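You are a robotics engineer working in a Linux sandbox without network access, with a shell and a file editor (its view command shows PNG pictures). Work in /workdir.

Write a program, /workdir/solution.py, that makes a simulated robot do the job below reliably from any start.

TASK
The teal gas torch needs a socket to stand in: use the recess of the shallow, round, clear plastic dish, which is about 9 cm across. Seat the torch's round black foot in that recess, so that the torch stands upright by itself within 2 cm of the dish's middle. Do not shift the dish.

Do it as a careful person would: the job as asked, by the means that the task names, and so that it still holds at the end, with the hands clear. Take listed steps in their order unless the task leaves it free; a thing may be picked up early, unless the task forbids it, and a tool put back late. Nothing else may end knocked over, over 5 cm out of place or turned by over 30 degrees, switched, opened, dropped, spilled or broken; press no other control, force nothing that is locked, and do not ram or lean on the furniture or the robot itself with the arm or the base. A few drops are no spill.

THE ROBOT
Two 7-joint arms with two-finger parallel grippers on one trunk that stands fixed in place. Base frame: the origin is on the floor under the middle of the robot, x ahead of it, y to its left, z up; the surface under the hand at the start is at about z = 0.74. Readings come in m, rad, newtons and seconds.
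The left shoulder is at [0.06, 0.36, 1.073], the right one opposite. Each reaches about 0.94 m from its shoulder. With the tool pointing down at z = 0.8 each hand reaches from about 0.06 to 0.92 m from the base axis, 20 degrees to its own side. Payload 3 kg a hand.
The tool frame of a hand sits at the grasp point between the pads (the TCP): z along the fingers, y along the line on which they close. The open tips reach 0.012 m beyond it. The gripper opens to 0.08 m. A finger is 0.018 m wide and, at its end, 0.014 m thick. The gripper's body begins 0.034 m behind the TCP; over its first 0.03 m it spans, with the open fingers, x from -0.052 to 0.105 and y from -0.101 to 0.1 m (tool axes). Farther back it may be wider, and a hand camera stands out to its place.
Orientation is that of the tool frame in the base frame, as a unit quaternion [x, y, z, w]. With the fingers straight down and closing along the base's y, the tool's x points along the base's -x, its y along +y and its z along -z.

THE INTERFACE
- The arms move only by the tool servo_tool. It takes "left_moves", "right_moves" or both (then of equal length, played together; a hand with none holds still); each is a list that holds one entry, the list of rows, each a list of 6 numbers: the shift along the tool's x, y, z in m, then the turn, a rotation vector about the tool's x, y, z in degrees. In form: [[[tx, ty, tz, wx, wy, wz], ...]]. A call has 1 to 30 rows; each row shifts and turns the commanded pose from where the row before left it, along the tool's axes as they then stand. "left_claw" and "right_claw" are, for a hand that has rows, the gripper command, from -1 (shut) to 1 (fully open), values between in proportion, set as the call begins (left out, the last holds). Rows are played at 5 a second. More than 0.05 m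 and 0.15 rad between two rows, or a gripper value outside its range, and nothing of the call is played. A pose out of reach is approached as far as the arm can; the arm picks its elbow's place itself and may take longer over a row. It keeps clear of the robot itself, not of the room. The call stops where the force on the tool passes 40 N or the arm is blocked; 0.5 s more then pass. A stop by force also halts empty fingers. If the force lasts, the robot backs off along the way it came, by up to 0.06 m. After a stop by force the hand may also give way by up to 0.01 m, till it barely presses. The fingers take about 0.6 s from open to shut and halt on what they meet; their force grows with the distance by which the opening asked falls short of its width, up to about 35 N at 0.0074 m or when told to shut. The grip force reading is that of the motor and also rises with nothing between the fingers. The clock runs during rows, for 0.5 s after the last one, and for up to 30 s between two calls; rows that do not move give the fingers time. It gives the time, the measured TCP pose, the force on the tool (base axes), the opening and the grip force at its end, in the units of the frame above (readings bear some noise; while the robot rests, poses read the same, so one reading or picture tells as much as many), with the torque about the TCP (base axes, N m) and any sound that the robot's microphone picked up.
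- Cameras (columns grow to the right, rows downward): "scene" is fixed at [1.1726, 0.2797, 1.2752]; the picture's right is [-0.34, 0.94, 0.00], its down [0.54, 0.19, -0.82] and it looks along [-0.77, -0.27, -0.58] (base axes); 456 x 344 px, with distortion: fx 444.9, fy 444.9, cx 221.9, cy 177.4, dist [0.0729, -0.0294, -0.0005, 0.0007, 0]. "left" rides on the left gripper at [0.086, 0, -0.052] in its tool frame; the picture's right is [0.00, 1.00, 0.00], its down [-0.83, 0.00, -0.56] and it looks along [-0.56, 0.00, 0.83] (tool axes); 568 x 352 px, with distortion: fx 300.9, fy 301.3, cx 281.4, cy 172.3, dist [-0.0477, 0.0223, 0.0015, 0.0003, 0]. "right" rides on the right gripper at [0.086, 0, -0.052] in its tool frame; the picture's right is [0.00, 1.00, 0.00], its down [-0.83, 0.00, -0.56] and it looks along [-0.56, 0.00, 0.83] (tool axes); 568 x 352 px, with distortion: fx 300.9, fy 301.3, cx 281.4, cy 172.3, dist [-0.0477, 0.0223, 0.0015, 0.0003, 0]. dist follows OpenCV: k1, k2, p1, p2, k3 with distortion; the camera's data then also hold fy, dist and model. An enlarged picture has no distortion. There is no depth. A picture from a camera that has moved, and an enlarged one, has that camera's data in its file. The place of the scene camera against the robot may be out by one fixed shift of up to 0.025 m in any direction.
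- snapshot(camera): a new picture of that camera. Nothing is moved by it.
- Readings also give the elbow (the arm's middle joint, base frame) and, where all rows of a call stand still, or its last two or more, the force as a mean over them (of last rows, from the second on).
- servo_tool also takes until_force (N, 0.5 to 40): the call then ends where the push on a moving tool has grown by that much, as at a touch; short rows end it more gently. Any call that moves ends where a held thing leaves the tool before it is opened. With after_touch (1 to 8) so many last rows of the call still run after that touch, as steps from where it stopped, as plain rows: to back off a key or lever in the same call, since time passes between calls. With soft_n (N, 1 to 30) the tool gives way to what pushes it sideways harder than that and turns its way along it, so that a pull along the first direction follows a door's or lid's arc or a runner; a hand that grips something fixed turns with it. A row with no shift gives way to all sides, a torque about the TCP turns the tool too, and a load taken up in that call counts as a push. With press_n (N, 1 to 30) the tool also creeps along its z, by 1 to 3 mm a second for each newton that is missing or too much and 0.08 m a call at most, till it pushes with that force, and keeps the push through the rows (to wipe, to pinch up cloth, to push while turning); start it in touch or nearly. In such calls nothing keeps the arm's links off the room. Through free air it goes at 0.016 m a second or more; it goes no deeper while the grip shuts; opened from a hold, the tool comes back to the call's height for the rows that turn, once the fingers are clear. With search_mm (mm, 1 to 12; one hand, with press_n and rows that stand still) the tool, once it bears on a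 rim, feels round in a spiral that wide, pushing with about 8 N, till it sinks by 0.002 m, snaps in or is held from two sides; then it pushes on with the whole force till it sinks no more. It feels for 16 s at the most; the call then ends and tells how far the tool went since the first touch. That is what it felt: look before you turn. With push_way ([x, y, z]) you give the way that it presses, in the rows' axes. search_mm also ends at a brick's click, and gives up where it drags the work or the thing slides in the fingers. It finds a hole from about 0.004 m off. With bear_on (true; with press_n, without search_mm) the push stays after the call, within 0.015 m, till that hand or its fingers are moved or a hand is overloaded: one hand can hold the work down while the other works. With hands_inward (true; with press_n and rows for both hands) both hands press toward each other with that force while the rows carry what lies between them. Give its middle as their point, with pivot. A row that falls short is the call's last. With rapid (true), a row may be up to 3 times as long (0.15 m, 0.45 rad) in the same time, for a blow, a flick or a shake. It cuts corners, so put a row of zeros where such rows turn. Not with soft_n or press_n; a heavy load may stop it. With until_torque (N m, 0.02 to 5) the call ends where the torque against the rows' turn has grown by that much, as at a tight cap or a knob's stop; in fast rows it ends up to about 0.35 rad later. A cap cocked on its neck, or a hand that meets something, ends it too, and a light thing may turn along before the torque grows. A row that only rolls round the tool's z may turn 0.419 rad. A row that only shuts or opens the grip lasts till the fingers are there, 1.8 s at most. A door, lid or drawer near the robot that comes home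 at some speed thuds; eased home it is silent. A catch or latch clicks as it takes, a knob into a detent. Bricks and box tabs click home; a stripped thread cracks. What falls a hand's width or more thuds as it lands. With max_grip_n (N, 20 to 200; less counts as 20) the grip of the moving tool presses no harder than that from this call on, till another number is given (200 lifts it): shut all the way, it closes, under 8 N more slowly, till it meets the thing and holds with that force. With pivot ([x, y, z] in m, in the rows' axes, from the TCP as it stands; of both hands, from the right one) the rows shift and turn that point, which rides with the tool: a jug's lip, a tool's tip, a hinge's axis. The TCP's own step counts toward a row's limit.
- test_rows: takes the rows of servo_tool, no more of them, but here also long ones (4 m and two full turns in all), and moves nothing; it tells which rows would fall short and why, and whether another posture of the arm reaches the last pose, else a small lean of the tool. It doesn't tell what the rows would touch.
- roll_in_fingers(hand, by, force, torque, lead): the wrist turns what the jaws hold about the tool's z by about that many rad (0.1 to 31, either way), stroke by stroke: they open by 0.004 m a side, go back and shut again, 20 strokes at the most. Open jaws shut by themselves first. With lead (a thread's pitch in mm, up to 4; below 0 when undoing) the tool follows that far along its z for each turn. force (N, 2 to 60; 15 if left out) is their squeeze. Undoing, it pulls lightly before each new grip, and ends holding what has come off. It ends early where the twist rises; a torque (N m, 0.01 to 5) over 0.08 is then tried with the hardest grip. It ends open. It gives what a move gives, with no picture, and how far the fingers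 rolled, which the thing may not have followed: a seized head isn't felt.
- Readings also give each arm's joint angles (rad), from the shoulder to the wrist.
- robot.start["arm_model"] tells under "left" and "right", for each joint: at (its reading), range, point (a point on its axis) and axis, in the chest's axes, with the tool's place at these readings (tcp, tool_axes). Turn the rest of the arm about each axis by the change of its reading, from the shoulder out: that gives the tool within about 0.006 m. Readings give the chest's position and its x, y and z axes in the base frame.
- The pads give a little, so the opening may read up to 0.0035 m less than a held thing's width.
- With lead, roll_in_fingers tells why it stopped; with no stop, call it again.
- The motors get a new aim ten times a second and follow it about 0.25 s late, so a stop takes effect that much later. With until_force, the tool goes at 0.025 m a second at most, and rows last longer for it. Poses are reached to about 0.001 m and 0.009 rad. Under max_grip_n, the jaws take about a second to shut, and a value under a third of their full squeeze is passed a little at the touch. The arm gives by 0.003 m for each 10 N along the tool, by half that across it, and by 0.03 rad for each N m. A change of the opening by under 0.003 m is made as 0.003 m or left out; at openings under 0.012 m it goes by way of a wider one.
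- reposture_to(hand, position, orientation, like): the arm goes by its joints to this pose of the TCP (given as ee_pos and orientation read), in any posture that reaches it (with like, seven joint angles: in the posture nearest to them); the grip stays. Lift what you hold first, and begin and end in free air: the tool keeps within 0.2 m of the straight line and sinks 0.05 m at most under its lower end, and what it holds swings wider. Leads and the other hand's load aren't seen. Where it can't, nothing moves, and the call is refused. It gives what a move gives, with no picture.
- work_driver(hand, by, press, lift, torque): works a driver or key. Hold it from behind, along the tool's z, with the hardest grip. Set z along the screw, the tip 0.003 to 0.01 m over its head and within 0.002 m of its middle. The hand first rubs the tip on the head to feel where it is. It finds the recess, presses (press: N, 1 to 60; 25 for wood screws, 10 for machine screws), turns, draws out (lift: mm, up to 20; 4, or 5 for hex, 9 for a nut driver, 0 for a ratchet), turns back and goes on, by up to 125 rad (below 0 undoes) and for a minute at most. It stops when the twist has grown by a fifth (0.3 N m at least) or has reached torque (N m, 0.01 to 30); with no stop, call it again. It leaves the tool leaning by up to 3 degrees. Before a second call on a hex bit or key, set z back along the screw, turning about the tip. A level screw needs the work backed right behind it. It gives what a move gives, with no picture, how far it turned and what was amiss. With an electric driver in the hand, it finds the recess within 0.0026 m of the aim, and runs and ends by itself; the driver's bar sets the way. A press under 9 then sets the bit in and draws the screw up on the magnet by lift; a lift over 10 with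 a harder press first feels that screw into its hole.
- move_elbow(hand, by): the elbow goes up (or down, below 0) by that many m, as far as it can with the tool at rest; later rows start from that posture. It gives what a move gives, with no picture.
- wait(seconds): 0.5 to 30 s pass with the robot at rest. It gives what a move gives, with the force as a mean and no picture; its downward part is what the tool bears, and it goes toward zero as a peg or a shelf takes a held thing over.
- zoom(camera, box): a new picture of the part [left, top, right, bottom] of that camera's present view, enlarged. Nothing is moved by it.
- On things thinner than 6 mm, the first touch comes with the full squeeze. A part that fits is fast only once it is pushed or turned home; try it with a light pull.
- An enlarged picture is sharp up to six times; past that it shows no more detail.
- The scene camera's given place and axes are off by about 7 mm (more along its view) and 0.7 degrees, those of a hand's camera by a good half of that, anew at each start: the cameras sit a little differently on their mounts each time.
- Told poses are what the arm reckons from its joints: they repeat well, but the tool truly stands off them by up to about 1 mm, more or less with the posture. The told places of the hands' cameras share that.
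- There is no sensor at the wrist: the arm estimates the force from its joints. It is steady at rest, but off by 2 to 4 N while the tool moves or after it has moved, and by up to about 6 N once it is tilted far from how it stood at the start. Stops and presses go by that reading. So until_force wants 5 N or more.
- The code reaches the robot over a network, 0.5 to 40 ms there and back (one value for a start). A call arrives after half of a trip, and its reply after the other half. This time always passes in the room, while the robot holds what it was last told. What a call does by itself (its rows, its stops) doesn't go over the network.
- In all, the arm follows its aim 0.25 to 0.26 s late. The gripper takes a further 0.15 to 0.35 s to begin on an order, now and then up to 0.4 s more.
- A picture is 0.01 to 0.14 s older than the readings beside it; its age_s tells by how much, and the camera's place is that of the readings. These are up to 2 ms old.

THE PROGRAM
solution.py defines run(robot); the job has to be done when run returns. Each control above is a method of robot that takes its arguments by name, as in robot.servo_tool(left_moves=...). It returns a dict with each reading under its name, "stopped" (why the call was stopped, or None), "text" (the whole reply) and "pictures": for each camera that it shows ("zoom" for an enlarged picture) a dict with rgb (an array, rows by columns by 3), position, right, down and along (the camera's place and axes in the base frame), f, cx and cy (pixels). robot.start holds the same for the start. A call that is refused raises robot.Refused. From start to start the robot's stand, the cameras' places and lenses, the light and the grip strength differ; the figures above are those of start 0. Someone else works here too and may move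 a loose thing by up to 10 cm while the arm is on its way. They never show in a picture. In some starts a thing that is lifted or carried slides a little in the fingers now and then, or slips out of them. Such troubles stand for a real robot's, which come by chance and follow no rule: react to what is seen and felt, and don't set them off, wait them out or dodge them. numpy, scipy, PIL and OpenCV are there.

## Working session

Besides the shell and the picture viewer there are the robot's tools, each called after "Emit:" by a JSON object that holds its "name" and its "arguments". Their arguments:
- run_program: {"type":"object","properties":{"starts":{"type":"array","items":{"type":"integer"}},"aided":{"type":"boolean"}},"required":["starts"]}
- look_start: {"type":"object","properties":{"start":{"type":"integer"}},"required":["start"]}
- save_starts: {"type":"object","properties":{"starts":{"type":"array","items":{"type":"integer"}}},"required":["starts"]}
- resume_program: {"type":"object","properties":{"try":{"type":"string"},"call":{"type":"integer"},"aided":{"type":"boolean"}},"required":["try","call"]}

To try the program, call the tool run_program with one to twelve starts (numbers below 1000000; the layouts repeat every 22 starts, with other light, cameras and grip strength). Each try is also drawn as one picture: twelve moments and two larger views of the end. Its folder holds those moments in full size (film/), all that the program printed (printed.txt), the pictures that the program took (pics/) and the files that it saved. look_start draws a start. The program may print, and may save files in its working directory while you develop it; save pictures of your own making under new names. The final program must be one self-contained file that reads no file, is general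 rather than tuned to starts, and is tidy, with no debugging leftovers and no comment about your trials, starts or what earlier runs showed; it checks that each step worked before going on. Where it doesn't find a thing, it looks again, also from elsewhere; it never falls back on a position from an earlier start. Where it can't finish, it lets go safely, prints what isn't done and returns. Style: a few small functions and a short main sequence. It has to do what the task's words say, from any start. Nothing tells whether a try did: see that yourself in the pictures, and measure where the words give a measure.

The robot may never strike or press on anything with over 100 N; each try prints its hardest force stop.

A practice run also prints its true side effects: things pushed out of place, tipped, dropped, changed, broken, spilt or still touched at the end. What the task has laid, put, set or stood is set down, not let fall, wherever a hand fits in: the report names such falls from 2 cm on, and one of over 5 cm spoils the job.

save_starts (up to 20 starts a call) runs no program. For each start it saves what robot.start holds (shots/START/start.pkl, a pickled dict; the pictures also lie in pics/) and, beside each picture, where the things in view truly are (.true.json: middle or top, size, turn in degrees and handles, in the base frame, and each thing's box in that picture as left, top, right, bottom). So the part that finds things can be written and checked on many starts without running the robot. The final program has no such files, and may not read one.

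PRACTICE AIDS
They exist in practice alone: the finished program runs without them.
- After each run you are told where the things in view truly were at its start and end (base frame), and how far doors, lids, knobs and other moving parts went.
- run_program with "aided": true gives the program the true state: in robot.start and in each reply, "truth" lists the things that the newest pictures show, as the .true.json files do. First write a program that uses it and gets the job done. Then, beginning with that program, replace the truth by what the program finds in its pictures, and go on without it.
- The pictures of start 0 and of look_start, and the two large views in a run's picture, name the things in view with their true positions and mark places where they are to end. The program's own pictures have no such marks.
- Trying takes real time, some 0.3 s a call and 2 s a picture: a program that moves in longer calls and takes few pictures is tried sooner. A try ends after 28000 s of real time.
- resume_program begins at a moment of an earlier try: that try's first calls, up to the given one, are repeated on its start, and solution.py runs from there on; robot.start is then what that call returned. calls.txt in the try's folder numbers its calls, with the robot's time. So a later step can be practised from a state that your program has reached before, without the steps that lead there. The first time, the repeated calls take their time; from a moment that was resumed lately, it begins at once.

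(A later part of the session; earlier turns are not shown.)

```bash
cd /workdir; cat > dev/vis.py <<'E'
import cv2,numpy as np
from scipy.optimize import least_squares
from scipy.spatial.transform import Rotation as Rot
BENCH=0.74; KNOB_Z=0.162; KNOB_R=0.012
RED,YELLOW,TEAL=(5,14),(45,14),(187,18)
UP=np.array([0,0,1.])
def axes(pic): return np.column_stack([pic['right'],pic['down'],pic['along']])
def lens(pic):
    return np.array([[pic['f'],0,pic['cx']],[0,pic.get('fy',pic['f']),pic['cy']],[0,0,1.]]),np.array(pic.get('dist',np.zeros(5)),float)
def project(pic,points):
    d=(np.asarray(points)-pic['position'])@axes(pic)
    depth=np.maximum(d[...,2],1e-3)
    x,y=np.clip(d[...,0]/depth,-1.5,1.5),np.clip(d[...,1]/depth,-1.5,1.5)
    K,(k1,k2,p1,p2,k3)=lens(pic); r2=x*x+y*y; g=1+r2*(k1+r2*(k2+r2*k3))
    return np.stack([K[0,0]*(x*g+2*p1*x*y+p2*(r2+2*x*x))+K[0,2],K[1,1]*(y*g+p1*(r2+2*y*y)+2*p2*x*y)+K[1,2]],-1)
def ray(pic,pixel):
    x,y=cv2.undistortPoints(np.array([[pixel]],float),*lens(pic)).ravel()
    return axes(pic)@[x,y,1]
def at_height(pic,pixel,z):
    d=ray(pic,pixel); return pic['position']+d*(z-pic['position'][2])/d[2]
def mask(pic,colour):
    hsv=cv2.cvtColor(cv2.GaussianBlur(pic['rgb'],(0,0),0.7),cv2.COLOR_RGB2HSV_FULL).astype(float)
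    off=np.abs((hsv[...,0]*360/256-colour[0]+180)%360-180)
    return ((off<colour[1])&(hsv[...,1]>105)&(hsv[...,2]>20)).astype(np.uint8)
def sample(image,pixels,outside=0.):
    m=pixels.reshape(-1,pixels.shape[-2],2).astype(np.float32)
    return cv2.remap(image.astype(np.float32),m,None,cv2.INTER_LINEAR,borderValue=outside).reshape(pixels.shape[:-1])
def find_knob(pic):
    teal=cv2.dilate(mask(pic,TEAL),np.ones((9,9)))
    n,_,stats,mids=cv2.connectedComponentsWithStats(mask(pic,RED))
    best=(0.15,None)
    H,W=teal.shape
    for (x,y,w,h,area),mid in zip(stats[1:],mids[1:]):
        if area<25 or min(x,y,W-x-w,H-y-h)<1: continue
        d=ray(pic,mid)
        if d[2]>-0.05: continue
        P=at_height(pic,mid,BENCH+KNOB_Z)
        size=np.sqrt(area/np.pi)/pic['f']*((P-pic['position'])@pic['along'])/KNOB_R
        body=sample(teal,project(pic,P-np.outer(np.linspace(0.055,0.14,20),UP))).mean()
        if 0.65<size<1.4 and body>best[0]: best=(body,P,size)
    return best
E
cat > dev/p2.py <<'E'
import pickle,json,glob
from vis import *
np.set_printoptions(precision=1,suppress=True,linewidth=200)
cnt={}
for i in range(40):
    s=pickle.load(open(f'../shots/{i}/start.pkl','rb'))
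    T={t['name']:t for c in ('scene','left','right') for t in json.load(open(f'../shots/{i}/pics/000_{c}.true.json'))['things']}
    k=np.array(T['torch gas knob']['centre']); o=[]
    for c,p in s['pictures'].items():
        b=find_knob(p)
        if b[1] is not None: o.append(f"{c[0]}{np.linalg.norm(b[1]-k)*1000:.0f}({b[0]:.1f},{b[2]:.2f})")
    print(i,*o,end=' | ')
print()
for f in sorted(glob.glob('../runs/010_*/log.pkl')):
    L=pickle.load(open(f,'rb'))
    V=[l for l in L if l['tag'].startswith('view')]
    k=np.array(V[0]['truth']['torch gas knob']['centre'])
    print(f,[(np.round((find_knob(l['pic'])[1]-k)[:2]*1000,1).tolist(),round(float(find_knob(l['pic'])[2]),2)) for l in V])
E
cd dev; python3 p2.py
```

```text
0 s26(1.0,0.98) r12(0.9,0.88) | 1 s22(1.0,1.10) r13(0.9,0.82) | 2 s37(0.6,0.93) | 3 s18(1.0,1.04) | 4 s15(1.0,1.09) | 5 s31(1.0,1.09) | 6 s30(1.0,1.07) l5(0.5,0.99) | 7 s9(1.0,1.12) r5(1.0,0.93) | 8 s16(1.0,1.06) r11(0.9,1.02) l2(0.5,1.03) | 9 s15(1.0,1.00) r3(0.9,1.00) l10(0.6,0.86) | 10 s11(1.0,1.05) l9(0.5,0.99) | 11 s14(1.0,0.91) r5(1.0,1.02) | 12 s48(1.0,1.14) r4(1.0,0.77) l3(0.5,1.03) | 13 s5(1.0,1.03) r10(0.9,0.99) | 14 s21(0.9,1.00) | 15 s17(1.0,1.05) l6(0.5,1.02) | 16 s51(1.0,0.88) | 17 s27(1.0,1.08) r6(1.0,1.03) | 18 s36(1.0,1.12) l8(0.6,1.01) | 19 s19(0.9,1.14) | 20 s14(1.0,1.11) | 21 s30(0.9,0.93) l9(0.5,1.01) | 22 s10(0.9,0.94) r6(0.9,1.01) | 23 s21(1.0,1.10) | 24 s22(1.0,1.00) r3(0.9,0.92) | 25 s12(1.0,1.09) r2(0.9,1.06) l8(0.5,1.05) | 26 s24(0.9,1.09) | 27 s18(1.0,1.06) r6(0.9,0.90) l10(0.5,1.01) | 28 s24(0.5,0.98) r9(0.9,0.95) | 29 s25(1.0,1.17) l3(0.5,1.00) | 30 s30(1.0,1.10) r10(0.9,1.04) l11(0.5,1.04) | 31 s17(1.0,1.11) | 32 s19(1.0,1.02) | 33 s9(1.0,1.06) r4(0.9,1.06) l6(0.8,0.74) | 34 s23(1.0,1.06) | 35 s21(1.0,1.06) | 36 s29(1.0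,1.05) r8(1.0,0.75) | 37 s7(1.0,1.06) r3(0.9,1.00) | 38 s18(1.0,1.08) r14(1.0,0.88) | 39 s23(1.0,0.91) l22(0.5,0.96) | 
../runs/010_start0/log.pkl [([-1.8, 1.9], 0.96), ([0.7, 2.0], 0.98), ([-1.7, 4.5], 0.94), ([-1.5, 2.7], 0.85), ([-1.7, 2.8], 0.94)]
../runs/010_start12/log.pkl [([3.3, 0.1], 1.0), ([3.4, -1.3], 1.03), ([3.6, -1.3], 1.0), ([3.0, 2.9], 0.88), ([3.4, 0.2], 0.98)]
../runs/010_start20/log.pkl [([0.6, 5.2], 0.96), ([4.8, 2.8], 0.99), ([2.9, 2.3], 0.97), ([-3.7, 14.0], 0.83), ([0.8, 5.7], 0.95)]
../runs/010_start5/log.pkl [([1.1, 3.4], 0.99), ([2.8, 1.7], 1.02), ([2.2, 0.5], 0.99), ([-1.1, 7.2], 0.85), ([1.1, 3.7], 0.97)]
../runs/010_start7/log.pkl [([0.8, 9.2], 0.91), ([4.8, 8.1], 0.93), ([-0.2, 9.1], 0.9), ([-3.7, 22.6], 0.76), ([-0.8, 12.2], 0.87)]
../runs/010_start9/log.pkl [([6.5, -1.3], 0.98), ([4.3, -2.8], 1.0), ([4.1, -2.6], 0.98), ([5.6, 2.7], 0.85), ([5.7, -1.1], 0.97)]
```

```bash
cd /workdir; cat > dev/p3.py <<'E'
import pickle,glob
from vis import *
np.set_printoptions(precision=1,suppress=True,linewidth=200)
def ring(pic,img,C,r,eps,n=90):
    a=np.linspace(0,2*np.pi,n,endpoint=False); u=np.column_stack([np.cos(a),np.sin(a),0*a])
    return [sample(img,project(pic,C[:,None]+(r+e)*u)) for e in eps]
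def grid(c,half,step):
    s=np.arange(-half,half+step/2,step); return c+np.stack([*np.meshgrid(s,s),np.zeros((len(s),)*2)],-1).reshape(-1,3)
acc=[];ims=[]
for f in sorted(glob.glob('../runs/010_*/log.pkl')):
    L=pickle.load(open(f,'rb'))
    for l in [l for l in L if l['tag'].startswith('zoom')][:4]:
        pic=l['pic']; d=np.array(l['truth']['clear wire dish']['centre']); d[2]=0.7525
        img=np.log(cv2.GaussianBlur(pic['rgb'].astype(np.float32).mean(2),(0,0),1.2)+8)
        best=[]
        C=grid(d,0.014,0.0005)
        for r in np.arange(0.040,0.0461,0.0005):
            i,o=ring(pic,img,C,r,(-0.0006,0.0006),60); s=np.tanh((i-o)/0.05).mean(1); best.append((s.max(),r,C[s.argmax()]))
        s,r,c=max(best,key=lambda b:b[0])
        print(f[12:19],l['tag'],'%.2f %.4f'%(s,r),(c-d)*1000,end=' | ' if l['tag'][-1] in '02' else '\n')
        # response over (radius, height) about that centre
        Z=np.arange(-0.008,0.0131,0.00025); Rr=np.arange(0.039,0.048,0.00025)
        C=c+np.outer(Z,UP); M=[];N=[]
        for rr in Rr:
            i,m,o=ring(pic,img,C,rr*r/0.043,(-0.0007,0,0.0007),180); M.append(np.tanh((i-o)/0.05).mean(1)); N.append(np.tanh((m-(i+o)/2)/0.03).mean(1))
        acc.append([M,N])
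A=np.mean(acc,0)
im=np.vstack([np.clip(128+a*250,0,255) for a in A]).astype(np.uint8)
cv2.imwrite('s.png',cv2.resize(im,None,fx=8,fy=8,interpolation=cv2.INTER_NEAREST))
for a in A:
    for sg in (1,-1):
        b=sg*a; mx=(b==cv2.dilate(b,np.ones((5,5))))&(b>0.15)
        print(sg,[(round(Rr[i],5),round(Z[j],5),round(float(b[i,j]),2)) for i,j in zip(*np.nonzero(mx))])
E
cd dev; python3 p3.py | sed 's/np.float64//g'
```

```text
start0/ zoom0 0.86 0.0410 [-3.  -2.5  0. ] | start0/ zoom1 1.00 0.0415 [-2.5 -1.   0. ]
start0/ zoom2 0.88 0.0410 [-4. -1.  0.] | start0/ zoom3 0.83 0.0415 [-2.5 -3.   0. ]
start12 zoom0 0.88 0.0415 [2.5 1.  0. ] | start12 zoom1 0.99 0.0420 [2.5 0.  0. ]
start12 zoom2 0.93 0.0420 [2.5 0.5 0. ] | start12 zoom3 0.86 0.0420 [1.5 3.  0. ]
start20 zoom0 0.90 0.0415 [1. 2. 0.] | start20 zoom1 0.99 0.0415 [3. 0. 0.]
start20 zoom2 0.89 0.0415 [2.5 1.  0. ] | start20 zoom3 0.88 0.0415 [-3.  4.  0.]
start5/ zoom0 0.87 0.0415 [1.5 3.  0. ] | start5/ zoom1 1.00 0.0420 [3.  1.5 0. ]
start5/ zoom2 0.91 0.0420 [2.5 0.5 0. ] | start5/ zoom3 0.85 0.0420 [-1.  4.  0.]
start7/ zoom0 0.89 0.0405 [ 0.5 -1.   0. ] | start7/ zoom1 0.99 0.0405 [-0.5 -3.   0. ]
start7/ zoom2 0.91 0.0405 [ 0. -2.  0.] | start7/ zoom3 0.86 0.0400 [-2.  -0.5  0. ]
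start9/ zoom0 0.87 0.0420 [ 7.5 -1.   0. ] | start9/ zoom1 1.00 0.0420 [ 4.  -3.5  0. ]
start9/ zoom2 0.91 0.0420 [ 4.5 -2.5  0. ] | start9/ zoom3 0.85 0.0420 [5.5 2.  0. ]
1 [((0.04075), (-0.0045), 0.17), ((0.043), (0.0), 0.93), ((0.046), (0.00875), 0.67)]
-1 [((0.04075), (0.01175), 0.23), ((0.04475), (0.006), 0.34), ((0.04725), (0.0015), 0.42), ((0.0475), (-0.00175), 0.45)]
1 [((0.04175), (0.0035), 0.15), ((0.04225), (0.0), 0.57), ((0.04425), (-0.00525), 0.17), ((0.0455), (0.00775), 0.45)]
-1 [((0.04375), (0.0), 0.56), ((0.044), (0.00825), 0.22), ((0.04425), (0.00625), 0.29), ((0.0455), (-0.00275), 0.36), ((0.04625), (0.0025), 0.22), ((0.04675), (0.00825), 0.39), ((0.04775), (0.006), 0.18)]
```

```bash
cd /workdir; cat >> dev/vis.py <<'E'
FLOOR_R=0.0415; RIM_R=0.0445; RIM_H=0.008
def grid(c,half,step):
    s=np.arange(-half,half+step/2,step); return c+np.stack([*np.meshgrid(s,s),np.zeros((len(s),)*2)],-1).reshape(-1,3)
def ring_score(pic,img,C,r,gap,n):
    a=np.linspace(0,2*np.pi,n,endpoint=False); u=np.column_stack([np.cos(a),np.sin(a),0*a])
    i,o=(sample(img,project(pic,C[:,None]+(r+e)*u),np.nan) for e in (-gap,gap))
    return np.nan_to_num(np.tanh((i-o)/0.05)).mean(1)
def brightness(pic,blur): return np.log(cv2.GaussianBlur(pic['rgb'].astype(np.float32).mean(2),(0,0),blur)+8)
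def fit_dish(pic,guess,half=0.012):
    img=brightness(pic,1.2)
    for half,step,gap in ((half,0.001,0.001),(0.001,0.0002,0.0006)):
        C=grid(guess,half,step)
        S=np.array([ring_score(pic,img,C,FLOOR_R*s,gap,72) for s in np.linspace(0.95,1.05,11)])
        guess=C[S.max(0).argmax()]
    return S.max(),guess
E
cat > dev/p4.py <<'E'
import pickle,glob,json,time
from vis import *
np.set_printoptions(precision=1,suppress=True,linewidth=200)
def coarse(pic,k,d,gap,blur,rim):
    C=grid(np.array([*k[:2],0.750]),0.25,0.0028); img=brightness(pic,blur)
    s=ring_score(pic,img,C,FLOOR_R+0.0005,gap,40)
    if rim: s=(s+rim*ring_score(pic,img,C+RIM_H*UP,RIM_R,gap,40))/(1+rim)
    near=np.linalg.norm((C-d)[:,:2],axis=1)
    return s[near<0.02].max(),s[near>0.035].max()
sets={'view':[],'start':[]}
for f in sorted(glob.glob('../runs/010_*/log.pkl')):
    for l in pickle.load(open(f,'rb')):
        if l['tag'] in('view0','view3'): sets['view'].append((l['pic'],np.array(l['truth']['torch gas knob']['centre']),np.array(l['truth']['clear wire dish']['centre'])))
for f in sorted(glob.glob('../runs/005_*/log.pkl')):
    for l in pickle.load(open(f,'rb')):
        if l['tag'] in('survey',): sets['view'].append((l['pic'],np.array(l['truth']['torch gas knob']['centre']),np.array(l['truth']['clear wire dish']['centre'])))
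for gap,blur,rim in [(0.002,0.7,0),(0.002,0.7,0.7),(0.003,0.8,0),(0.0015,0.6,0.7)]:
    t=time.time(); R=np.array([coarse(*x,gap,blur,rim) for x in sets['view']])
    print(gap,blur,rim,'true min %.2f med %.2f false max %.2f med %.2f margin min %.2f'%(R[:,0].min(),np.median(R[:,0]),R[:,1].max(),np.median(R[:,1]),(R[:,0]-R[:,1]).min()),(time.time()-t)/len(R))
def bundle(obs,sig=0.0004):
    # obs: (landmark index, tool R, camera position, unit ray)
    def res(x):
        out=[x[:3]/0.004,x[3:6]/0.007]
        for j,R,c,d in obs:
            d2=Rot.from_rotvec(R@x[3:6]).apply(d)
            out.append(np.cross(x[6+3*j:9+3*j]-c-R@x[:3],d2)/sig)
        return np.concatenate(out)
    r=least_squares(res,np.r_[np.zeros(6),[.7,0,.8]*2]); return r.x,np.abs(r.fun[6:]).max()*sig
for use in ([0,1,2,3,4],[0,1,2,3],[0,1,2],[0,1,3]):
  print(use)
  for f in sorted(glob.glob('../runs/010_*/log.pkl')):
    L={l['tag']:l for l in pickle.load(open(f,'rb'))}; obs=[]
    k=np.array(L['view0']['truth']['torch gas knob']['centre']); d=np.array(L['view0']['truth']['clear wire dish']['centre']); d[2]=0.7525
    for i in use:
        v,z=L['view%d'%i],L['zoom%d'%i]
        for j,P in enumerate((find_knob(v['pic'])[1],fit_dish(z['pic'],d)[1])):
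            r=P-v['pic']['position']; obs.append((j,v['pose'][1],v['pic']['position'],r/np.linalg.norm(r)))
    x,e=bundle(obs); print('  ',f[12:19],'cam',x[:3]*1000,np.degrees(x[3:6]),'knob',(x[6:9]-k)*1000,'dish',(x[9:]-d)*1000,'res %.1f'%(e*1000))
E
cd dev; python3 p4.py
```

```text
0.002 0.7 0 true min 0.70 med 0.88 false max 0.66 med 0.63 margin min 0.11 0.2102367083231608
0.002 0.7 0.7 true min 0.55 med 0.72 false max 0.58 med 0.52 margin min 0.00 0.3983071777555678
0.003 0.8 0 true min 0.69 med 0.90 false max 0.74 med 0.71 margin min -0.03 0.20175768269432914
0.0015 0.6 0.7 true min 0.51 med 0.68 false max 0.53 med 0.47 margin min 0.01 0.41799036661783856
[0, 1, 2, 3, 4]
   start0/ cam [ 1.2 -1.5  1.2] [ 0.2 -0.1  0.1] knob [ 2.5 -0.5 -1.2] dish [ 0.5 -1.9 -1.8] res 0.6
   start12 cam [-1.   1.8 -0.7] [-0.   0.   0.1] knob [ 1.5 -0.3  0.2] dish [ 1.2  0.5 -1.6] res 0.4
   start20 cam [1.6 3.6 1.4] [ 0.  -0.1 -0.1] knob [ 0.8 -1.5 -1. ] dish [-0.  -1.8 -1.9] res 0.5
   start5/ cam [0.1 1.7 0.1] [-0.3  0.1  0. ] knob [-0.1 -0.   0.3] dish [ 1.3 -0.4 -2.4] res 0.7
   start7/ cam [ 3.8 -1.  -2.8] [-0.6 -0.4 -0.2] knob [ 1.6  1.6 -3.3] dish [-2.1 -1.9 -0.7] res 0.5
   start9/ cam [-1.8  0.4 -0.6] [-0.3 -0.5 -0.2] knob [ 2.6  0.1 -1.1] dish [ 1.4  0.2 -1.4] res 0.5
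[0, 1, 2, 3]
   start0/ cam [ 1.1 -1.4  1.3] [ 0.2 -0.1  0.1] knob [ 2.5 -0.4 -1.1] dish [ 0.3 -1.9 -1.7] res 0.6
   start12 cam [-1.1  1.8 -0.8] [-0.   0.   0.1] knob [ 1.5 -0.3  0.2] dish [ 1.2  0.5 -1.6] res 0.3
   start20 cam [1.7 3.6 2. ] [ 0.  -0.2 -0.1] knob [ 0.8 -1.5 -1.1] dish [-0.4 -1.8 -1.7] res 0.2
   start5/ cam [-0.   1.3  0.5] [-0.3  0.1 -0. ] knob [ 0.2 -0.1  0.2] dish [ 1.3 -0.5 -2.4] res 0.7
   start7/ cam [ 3.3 -0.4 -2.7] [-0.5 -0.4 -0.2] knob [ 1.4  1.9 -3.4] dish [-2.5 -1.7 -0.2] res 0.4
   start9/ cam [-1.8  0.5 -0.4] [-0.3 -0.5 -0.2] knob [ 2.5  0.2 -1.2] dish [ 1.2  0.2 -1.2] res 0.4
[0, 1, 2]
   start0/ cam [ 1.5 -1.   0.9] [ 0.2 -0.1  0.1] knob [ 2.2 -0.7 -1.3] dish [ 0.1 -1.8 -1.7] res 0.6
   start12 cam [-0.6  1.4 -0.2] [-0.   0.  -0.1] knob [ 2.  -0.8  0.6] dish [ 0.9  0.1 -0.5] res 0.2
   start20 cam [1.4 3.2 0.5] [-0.   0.  -0.1] knob [ 1.1 -1.7 -1. ] dish [-0.1 -1.6 -1. ] res 0.1
   start5/ cam [0.1 2.3 0.3] [-0.2 -0.1  0.1] knob [-0.5 -0.1 -0.3] dish [ 1.1 -0.1 -3.2] res 0.6
   start7/ cam [ 2.2  0.5 -3.8] [-0.2 -0.2 -0.2] knob [ 1.4  2.4 -3.9] dish [-2.3 -0.7 -0.1] res 0.4
   start9/ cam [-3.4  0.9 -2. ] [-0.  -0.2 -0.1] knob [ 2.9  0.9 -1.5] dish [ 1.7  1.3 -0.7] res 0.3
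[0, 1, 3]
   start0/ cam [-0.1 -1.1  1.2] [0.1 0.1 0.1] knob [ 1.6 -0.6 -1.4] dish [-0.5 -2.3 -0.7] res 0.2
   start12 cam [-1.7  0.5 -0.4] [-0.1 -0.   0. ] knob [ 2.2 -0.6 -1. ] dish [ 2.   0.4 -3.3] res 0.1
   start20 cam [1.5 3.3 2.1] [-0.  -0.2 -0.1] knob [ 0.9 -1.6 -1.4] dish [-0.1 -1.8 -2.3] res 0.2
   start5/ cam [0.6 1.9 0.4] [-0.1  0.1 -0.1] knob [0.4 0.1 1. ] dish [ 1.  -0.1 -1.2] res 0.1
   start7/ cam [ 2.5  0.3 -2.3] [-0.4 -0.3 -0.3] knob [ 1.2  2.  -3.3] dish [-3.2 -1.8  0.2] res 0.4
   start9/ cam [-1.5  1.5 -0.9] [-0.3 -0.5 -0. ] knob [ 1.7  0.3 -0.6] dish [ 0.8  0.1 -1. ] res 0.4
```

```bash
cd /workdir; cat >> dev/vis.py <<'E'
from scipy.optimize import minimize
def fit_dish(pic,guess,half=0.012):
    """3-D centre of the floor disc, range from its known size"""
    img=brightness(pic,1.2)
    C=grid(guess,half,0.001); sight=(guess-pic['position'])
    C=np.concatenate([C+s*sight for s in np.linspace(-0.05,0.05,7)])
    c=C[ring_score(pic,img,C,FLOOR_R,0.001,48).argmax()]
    def edge(c):
        a=np.linspace(0,2*np.pi,180,endpoint=False); u=np.column_stack([np.cos(a),np.sin(a),0*a])
        return u
    # sub-pixel: strongest fall in brightness along each radius, then robust circle fit
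    a=np.linspace(0,2*np.pi,120,endpoint=False); u=np.column_stack([np.cos(a),np.sin(a),0*a])
    rr=FLOOR_R+np.arange(-0.0015,0.00151,0.0001)
    for _ in range(2):
        prof=sample(img,project(pic,c+rr[None,:,None]*u[:,None]),np.nan)
        fall=np.nan_to_num(prof[:,:-2]-prof[:,2:]); ok=fall.max(1)>0.008
        P=c[:2]+u[ok,:2]*rr[1:-1][fall.argmax(1)][ok,None]
        if ok.sum()<10: return 0,c
        x,y,r=least_squares(lambda v:np.linalg.norm(P-v[:2],axis=1)-v[2],[*c[:2],FLOOR_R],loss='cauchy',f_scale=0.0002).x
        c=pic['position']+(np.array([x,y,c[2]])-pic['position'])*FLOOR_R/r
    return ring_score(pic,img,c[None],FLOOR_R,0.0006,120)[0],c
E
cat > dev/p5.py <<'E'
import pickle,glob,json,time
from vis import *
np.set_printoptions(precision=1,suppress=True,linewidth=200)
data=[]
for f in sorted(glob.glob('../runs/010_*/log.pkl')):
    L={l['tag']:l for l in pickle.load(open(f,'rb'))}; obs=[]
    k=np.array(L['view0']['truth']['torch gas knob']['centre']); d=np.array(L['view0']['truth']['clear wire dish']['centre']); d[2]=0.7525
    for i in range(5):
        v,z=L['view%d'%i],L['zoom%d'%i]; c=v['pic']['position']; s,D=fit_dish(z['pic'],d)
        obs.append((v['pose'][1],c,find_knob(v['pic'])[1]-c,D-c,s))
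    data.append((f[12:19],k,d,obs))
pickle.dump(data,open('obs.pkl','wb'))
def res(x):
    out=[]
    for n,(_,k,d,obs) in enumerate(data):
        e=x[3+6*n:9+6*n]; 
        for R,c,K,D,s in obs:
            Q=Rot.from_rotvec(R@e[3:]); K=Q.apply(K); D=Q.apply(D)*(1+x[2]); c=c+R@e[:3]
            t=k+x[0]*UP-c; K=K*np.linalg.norm(t)/np.linalg.norm(K)
            out+=[K-t,D-(d+x[1]*UP-c)]
    return np.concatenate(out)*1000
r=least_squares(res,np.zeros(3+6*len(data)))
print('knob dz, dish dz, scale',r.x[:3]*1000)
print(r.x[3:].reshape(-1,6)*[1000,1000,1000,57,57,57])
E=r.fun.reshape(len(data),5,6); print('mean');print(E.mean(0)); print('sd');print(E.std(0)); print([[round(float(o[4]),2) for o in d[3]] for d in data])
E
cd dev; python3 p5.py
```

```text
knob dz, dish dz, scale [-0.4 -0.8 14. ]
[[ 3.4  0.7 -1.1  0.2 -0.4  0.8]
 [-1.5  2.2  0.4 -0.4 -0.1  0.4]
 [ 3.4  4.6  1.6  0.1 -0.6  0.4]
 [ 0.2  1.5  1.8 -0.4 -0.2  0.1]
 [10.2 -2.3 -7.9 -1.2 -0.8  0.3]
 [-0.5  0.7 -1.8 -0.8 -0.6  0.2]]
mean
[[-0.1  0.  -0.1 -0.2  0.1 -0.2]
 [ 0.3 -0.1  0.1  0.5 -0.2  0.7]
 [ 0.   0.  -0.   0.4 -0.  -0.7]
 [-0.  -0.   0.  -0.8  0.3  0.9]
 [ 0.  -0.   0.1  0.3 -0.5 -0.6]]
sd
[[0.1 0.2 0.2 0.3 0.3 0.2]
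 [0.2 0.3 0.2 0.3 0.6 0.3]
 [0.2 0.3 0.3 0.2 0.6 0.3]
 [0.3 0.1 0.3 0.6 0.1 0.4]
 [0.2 0.2 0.2 0.3 0.2 0.3]]
[[0.82, 0.99, 0.87, 0.84, 0.85], [0.84, 0.99, 0.9, 0.83, 0.85], [0.86, 0.98, 0.89, 0.85, 0.88], [0.85, 0.99, 0.88, 0.84, 0.88], [0.8, 0.99, 0.92, 0.86, 0.87], [0.78, 0.99, 0.9, 0.82, 0.87]]
```

```bash
cd /workdir; ls; ls dev runs; cat dev/base.py; cat dev/vis.py
```

```text
dev
pics
runs
shots
solution.py
start0
dev:
base.py
k1.py
kin.py
m0.png
m12.png
m16.png
m20.png
m4.png
m8.png
mont.py
obs.pkl
p1.py
p2.py
p3.py
p4.py
p5.py
s.png
sheet.py
tab.py
vis.py

runs:
003_start0
004_start0
005_start1
005_start2
005_start3
005_start4
005_start5
005_start6
006_start5
007_start10
007_start11
007_start12
007_start13
007_start5
007_start7
007_start8
007_start9
008_start0
009_start0
010_start0
010_start12
010_start20
010_start5
010_start7
010_start9
import numpy as np, cv2, pickle
from scipy.spatial.transform import Rotation as Rot

def tool_axes(heading, tilt, flip=False):
    h=np.array([np.cos(heading),np.sin(heading),0.]); up=np.array([0,0,1.])
    z=h*np.sin(tilt)-up*np.cos(tilt); y=np.cross(up,h)*(-1 if flip else 1)
    return np.column_stack([np.cross(y,z),y,z])

def pose(r,hand='left'):
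    return np.array(r[hand+'_ee_pos']),Rot.from_quat(r[hand+'_orientation']).as_matrix()

def rows_to(p0,R0,p1,R1,step=0.03,turn=0.12):
    w=Rot.from_matrix(R0.T@R1).as_rotvec()
    n=int(max(1,np.ceil(np.linalg.norm(p1-p0)/step),np.ceil(np.linalg.norm(w)/turn)))
    rows=[]
    for i in range(n):
        R=R0@Rot.from_rotvec(w*i/n).as_matrix()
        rows.append([*(R.T@(p1-p0)/n),*np.degrees(w/n)])
    return [[float(v) for v in r] for r in rows]

class Arm:
    def __init__(s,robot): s.robot=robot; s.r=robot.start
    def go(s,p,R,hand='left',step=0.03,**kw):
        rows=rows_to(*pose(s.r,hand),np.array(p,float),R,step)
        for i in range(0,len(rows),30):
            s.r=s.robot.servo_tool(**{hand+'_moves':[rows[i:i+30]]},**kw)
        q,Q=pose(s.r,hand)
        if s.r['stopped'] or np.linalg.norm(q-p)>0.003: print('go',hand,np.round(p,4),'err',np.round((q-p)*1000,1),'deg',round(np.degrees(Rot.from_matrix(Q.T@R).magnitude()),2),s.r['stopped'],s.r[hand+'_wrist_force'],s.r[hand+'_width'],s.r[hand+'_joint angles'],list(s.r.get('pictures',{})))
        return s.r
def truth(r,name):
    t=r['truth']
    if isinstance(t,dict): t=t.get('things',t)
    for x in t:
        if x['name']==name: return x
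def project(pic,P):
    d=np.atleast_2d(P)-pic['position']
    x,y=d@pic['right']/(d@pic['along']),d@pic['down']/(d@pic['along'])
    if 'dist' in pic:
        k1,k2,p1,p2,k3=pic['dist']; r2=x*x+y*y; g=1+k1*r2+k2*r2**2+k3*r2**3
        x,y=x*g+2*p1*x*y+p2*(r2+2*x*x),y*g+p1*(r2+2*y*y)+2*p2*x*y
    return np.column_stack([pic['f']*x+pic['cx'],pic.get('fy',pic['f'])*y+pic['cy']])
def snap(robot,c): return robot.snapshot(camera=c)['pictures'][c]
def zoom_on(robot,c,pic,P,rad):
    u=project(pic,P)[0]; s=pic['f']*rad/np.linalg.norm(P-pic['position'])
    H,W=pic['rgb'].shape[:2]
    box=[int(max(0,u[0]-s)),int(max(0,u[1]-s)),int(min(W,u[0]+s)),int(min(H,u[1]+s))]
    return robot.zoom(camera=c,box=box)['pictures']['zoom']
import cv2,numpy as np
from scipy.optimize import least_squares
from scipy.spatial.transform import Rotation as Rot
BENCH=0.74; KNOB_Z=0.162; KNOB_R=0.012
RED,YELLOW,TEAL=(5,14),(45,14),(187,18)
UP=np.array([0,0,1.])
def axes(pic): return np.column_stack([pic['right'],pic['down'],pic['along']])
def lens(pic):
    return np.array([[pic['f'],0,pic['cx']],[0,pic.get('fy',pic['f']),pic['cy']],[0,0,1.]]),np.array(pic.get('dist',np.zeros(5)),float)
def project(pic,points):
    d=(np.asarray(points)-pic['position'])@axes(pic)
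    depth=np.maximum(d[...,2],1e-3)
    x,y=np.clip(d[...,0]/depth,-1.5,1.5),np.clip(d[...,1]/depth,-1.5,1.5)
    K,(k1,k2,p1,p2,k3)=lens(pic); r2=x*x+y*y; g=1+r2*(k1+r2*(k2+r2*k3))
    return np.stack([K[0,0]*(x*g+2*p1*x*y+p2*(r2+2*x*x))+K[0,2],K[1,1]*(y*g+p1*(r2+2*y*y)+2*p2*x*y)+K[1,2]],-1)
def ray(pic,pixel):
    x,y=cv2.undistortPoints(np.array([[pixel]],float),*lens(pic)).ravel()
    return axes(pic)@[x,y,1]
def at_height(pic,pixel,z):
    d=ray(pic,pixel); return pic['position']+d*(z-pic['position'][2])/d[2]
def mask(pic,colour):
    hsv=cv2.cvtColor(cv2.GaussianBlur(pic['rgb'],(0,0),0.7),cv2.COLOR_RGB2HSV_FULL).astype(float)
    off=np.abs((hsv[...,0]*360/256-colour[0]+180)%360-180)
    return ((off<colour[1])&(hsv[...,1]>105)&(hsv[...,2]>20)).astype(np.uint8)
def sample(image,pixels,outside=0.):
    m=pixels.reshape(-1,pixels.shape[-2],2).astype(np.float32)
    return cv2.remap(image.astype(np.float32),m,None,cv2.INTER_LINEAR,borderValue=outside).reshape(pixels.shape[:-1])
def find_knob(pic):
    teal=cv2.dilate(mask(pic,TEAL),np.ones((9,9)))
    n,_,stats,mids=cv2.connectedComponentsWithStats(mask(pic,RED))
    best=(0.15,None)
    H,W=teal.shape
    for (x,y,w,h,area),mid in zip(stats[1:],mids[1:]):
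        if area<25 or min(x,y,W-x-w,H-y-h)<1: continue
        d=ray(pic,mid)
        if d[2]>-0.05: continue
        P=at_height(pic,mid,BENCH+KNOB_Z)
        size=np.sqrt(area/np.pi)/pic['f']*((P-pic['position'])@pic['along'])/KNOB_R
        body=sample(teal,project(pic,P-np.outer(np.linspace(0.055,0.14,20),UP))).mean()
        if 0.65<size<1.4 and body>best[0]: best=(body,P,size)
    return best
FLOOR_R=0.0415; RIM_R=0.0445; RIM_H=0.008
def grid(c,half,step):
    s=np.arange(-half,half+step/2,step); return c+np.stack([*np.meshgrid(s,s),np.zeros((len(s),)*2)],-1).reshape(-1,3)
def ring_score(pic,img,C,r,gap,n):
    a=np.linspace(0,2*np.pi,n,endpoint=False); u=np.column_stack([np.cos(a),np.sin(a),0*a])
    i,o=(sample(img,project(pic,C[:,None]+(r+e)*u),np.nan) for e in (-gap,gap))
    return np.nan_to_num(np.tanh((i-o)/0.05)).mean(1)
def brightness(pic,blur): return np.log(cv2.GaussianBlur(pic['rgb'].astype(np.float32).mean(2),(0,0),blur)+8)
def fit_dish(pic,guess,half=0.012):
    img=brightness(pic,1.2)
    for half,step,gap in ((half,0.001,0.001),(0.001,0.0002,0.0006)):
        C=grid(guess,half,step)
        S=np.array([ring_score(pic,img,C,FLOOR_R*s,gap,72) for s in np.linspace(0.95,1.05,11)])
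        guess=C[S.max(0).argmax()]
    return S.max(),guess
from scipy.optimize import minimize
def fit_dish(pic,guess,half=0.012):
    """3-D centre of the floor disc, range from its known size"""
    img=brightness(pic,1.2)
    C=grid(guess,half,0.001); sight=(guess-pic['position'])
    C=np.concatenate([C+s*sight for s in np.linspace(-0.05,0.05,7)])
    c=C[ring_score(pic,img,C,FLOOR_R,0.001,48).argmax()]
    def edge(c):
        a=np.linspace(0,2*np.pi,180,endpoint=False); u=np.column_stack([np.cos(a),np.sin(a),0*a])
        return u
    # sub-pixel: strongest fall in brightness along each radius, then robust circle fit
    a=np.linspace(0,2*np.pi,120,endpoint=False); u=np.column_stack([np.cos(a),np.sin(a),0*a])
    rr=FLOOR_R+np.arange(-0.0015,0.00151,0.0001)
    for _ in range(2):
        prof=sample(img,project(pic,c+rr[None,:,None]*u[:,None]),np.nan)
        fall=np.nan_to_num(prof[:,:-2]-prof[:,2:]); ok=fall.max(1)>0.008
        P=c[:2]+u[ok,:2]*rr[1:-1][fall.argmax(1)][ok,None]
        if ok.sum()<10: return 0,c
        x,y,r=least_squares(lambda v:np.linalg.norm(P-v[:2],axis=1)-v[2],[*c[:2],FLOOR_R],loss='cauchy',f_scale=0.0002).x
        c=pic['position']+(np.array([x,y,c[2]])-pic['position'])*FLOOR_R/r
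    return ring_score(pic,img,c[None],FLOOR_R,0.0006,120)[0],c
```

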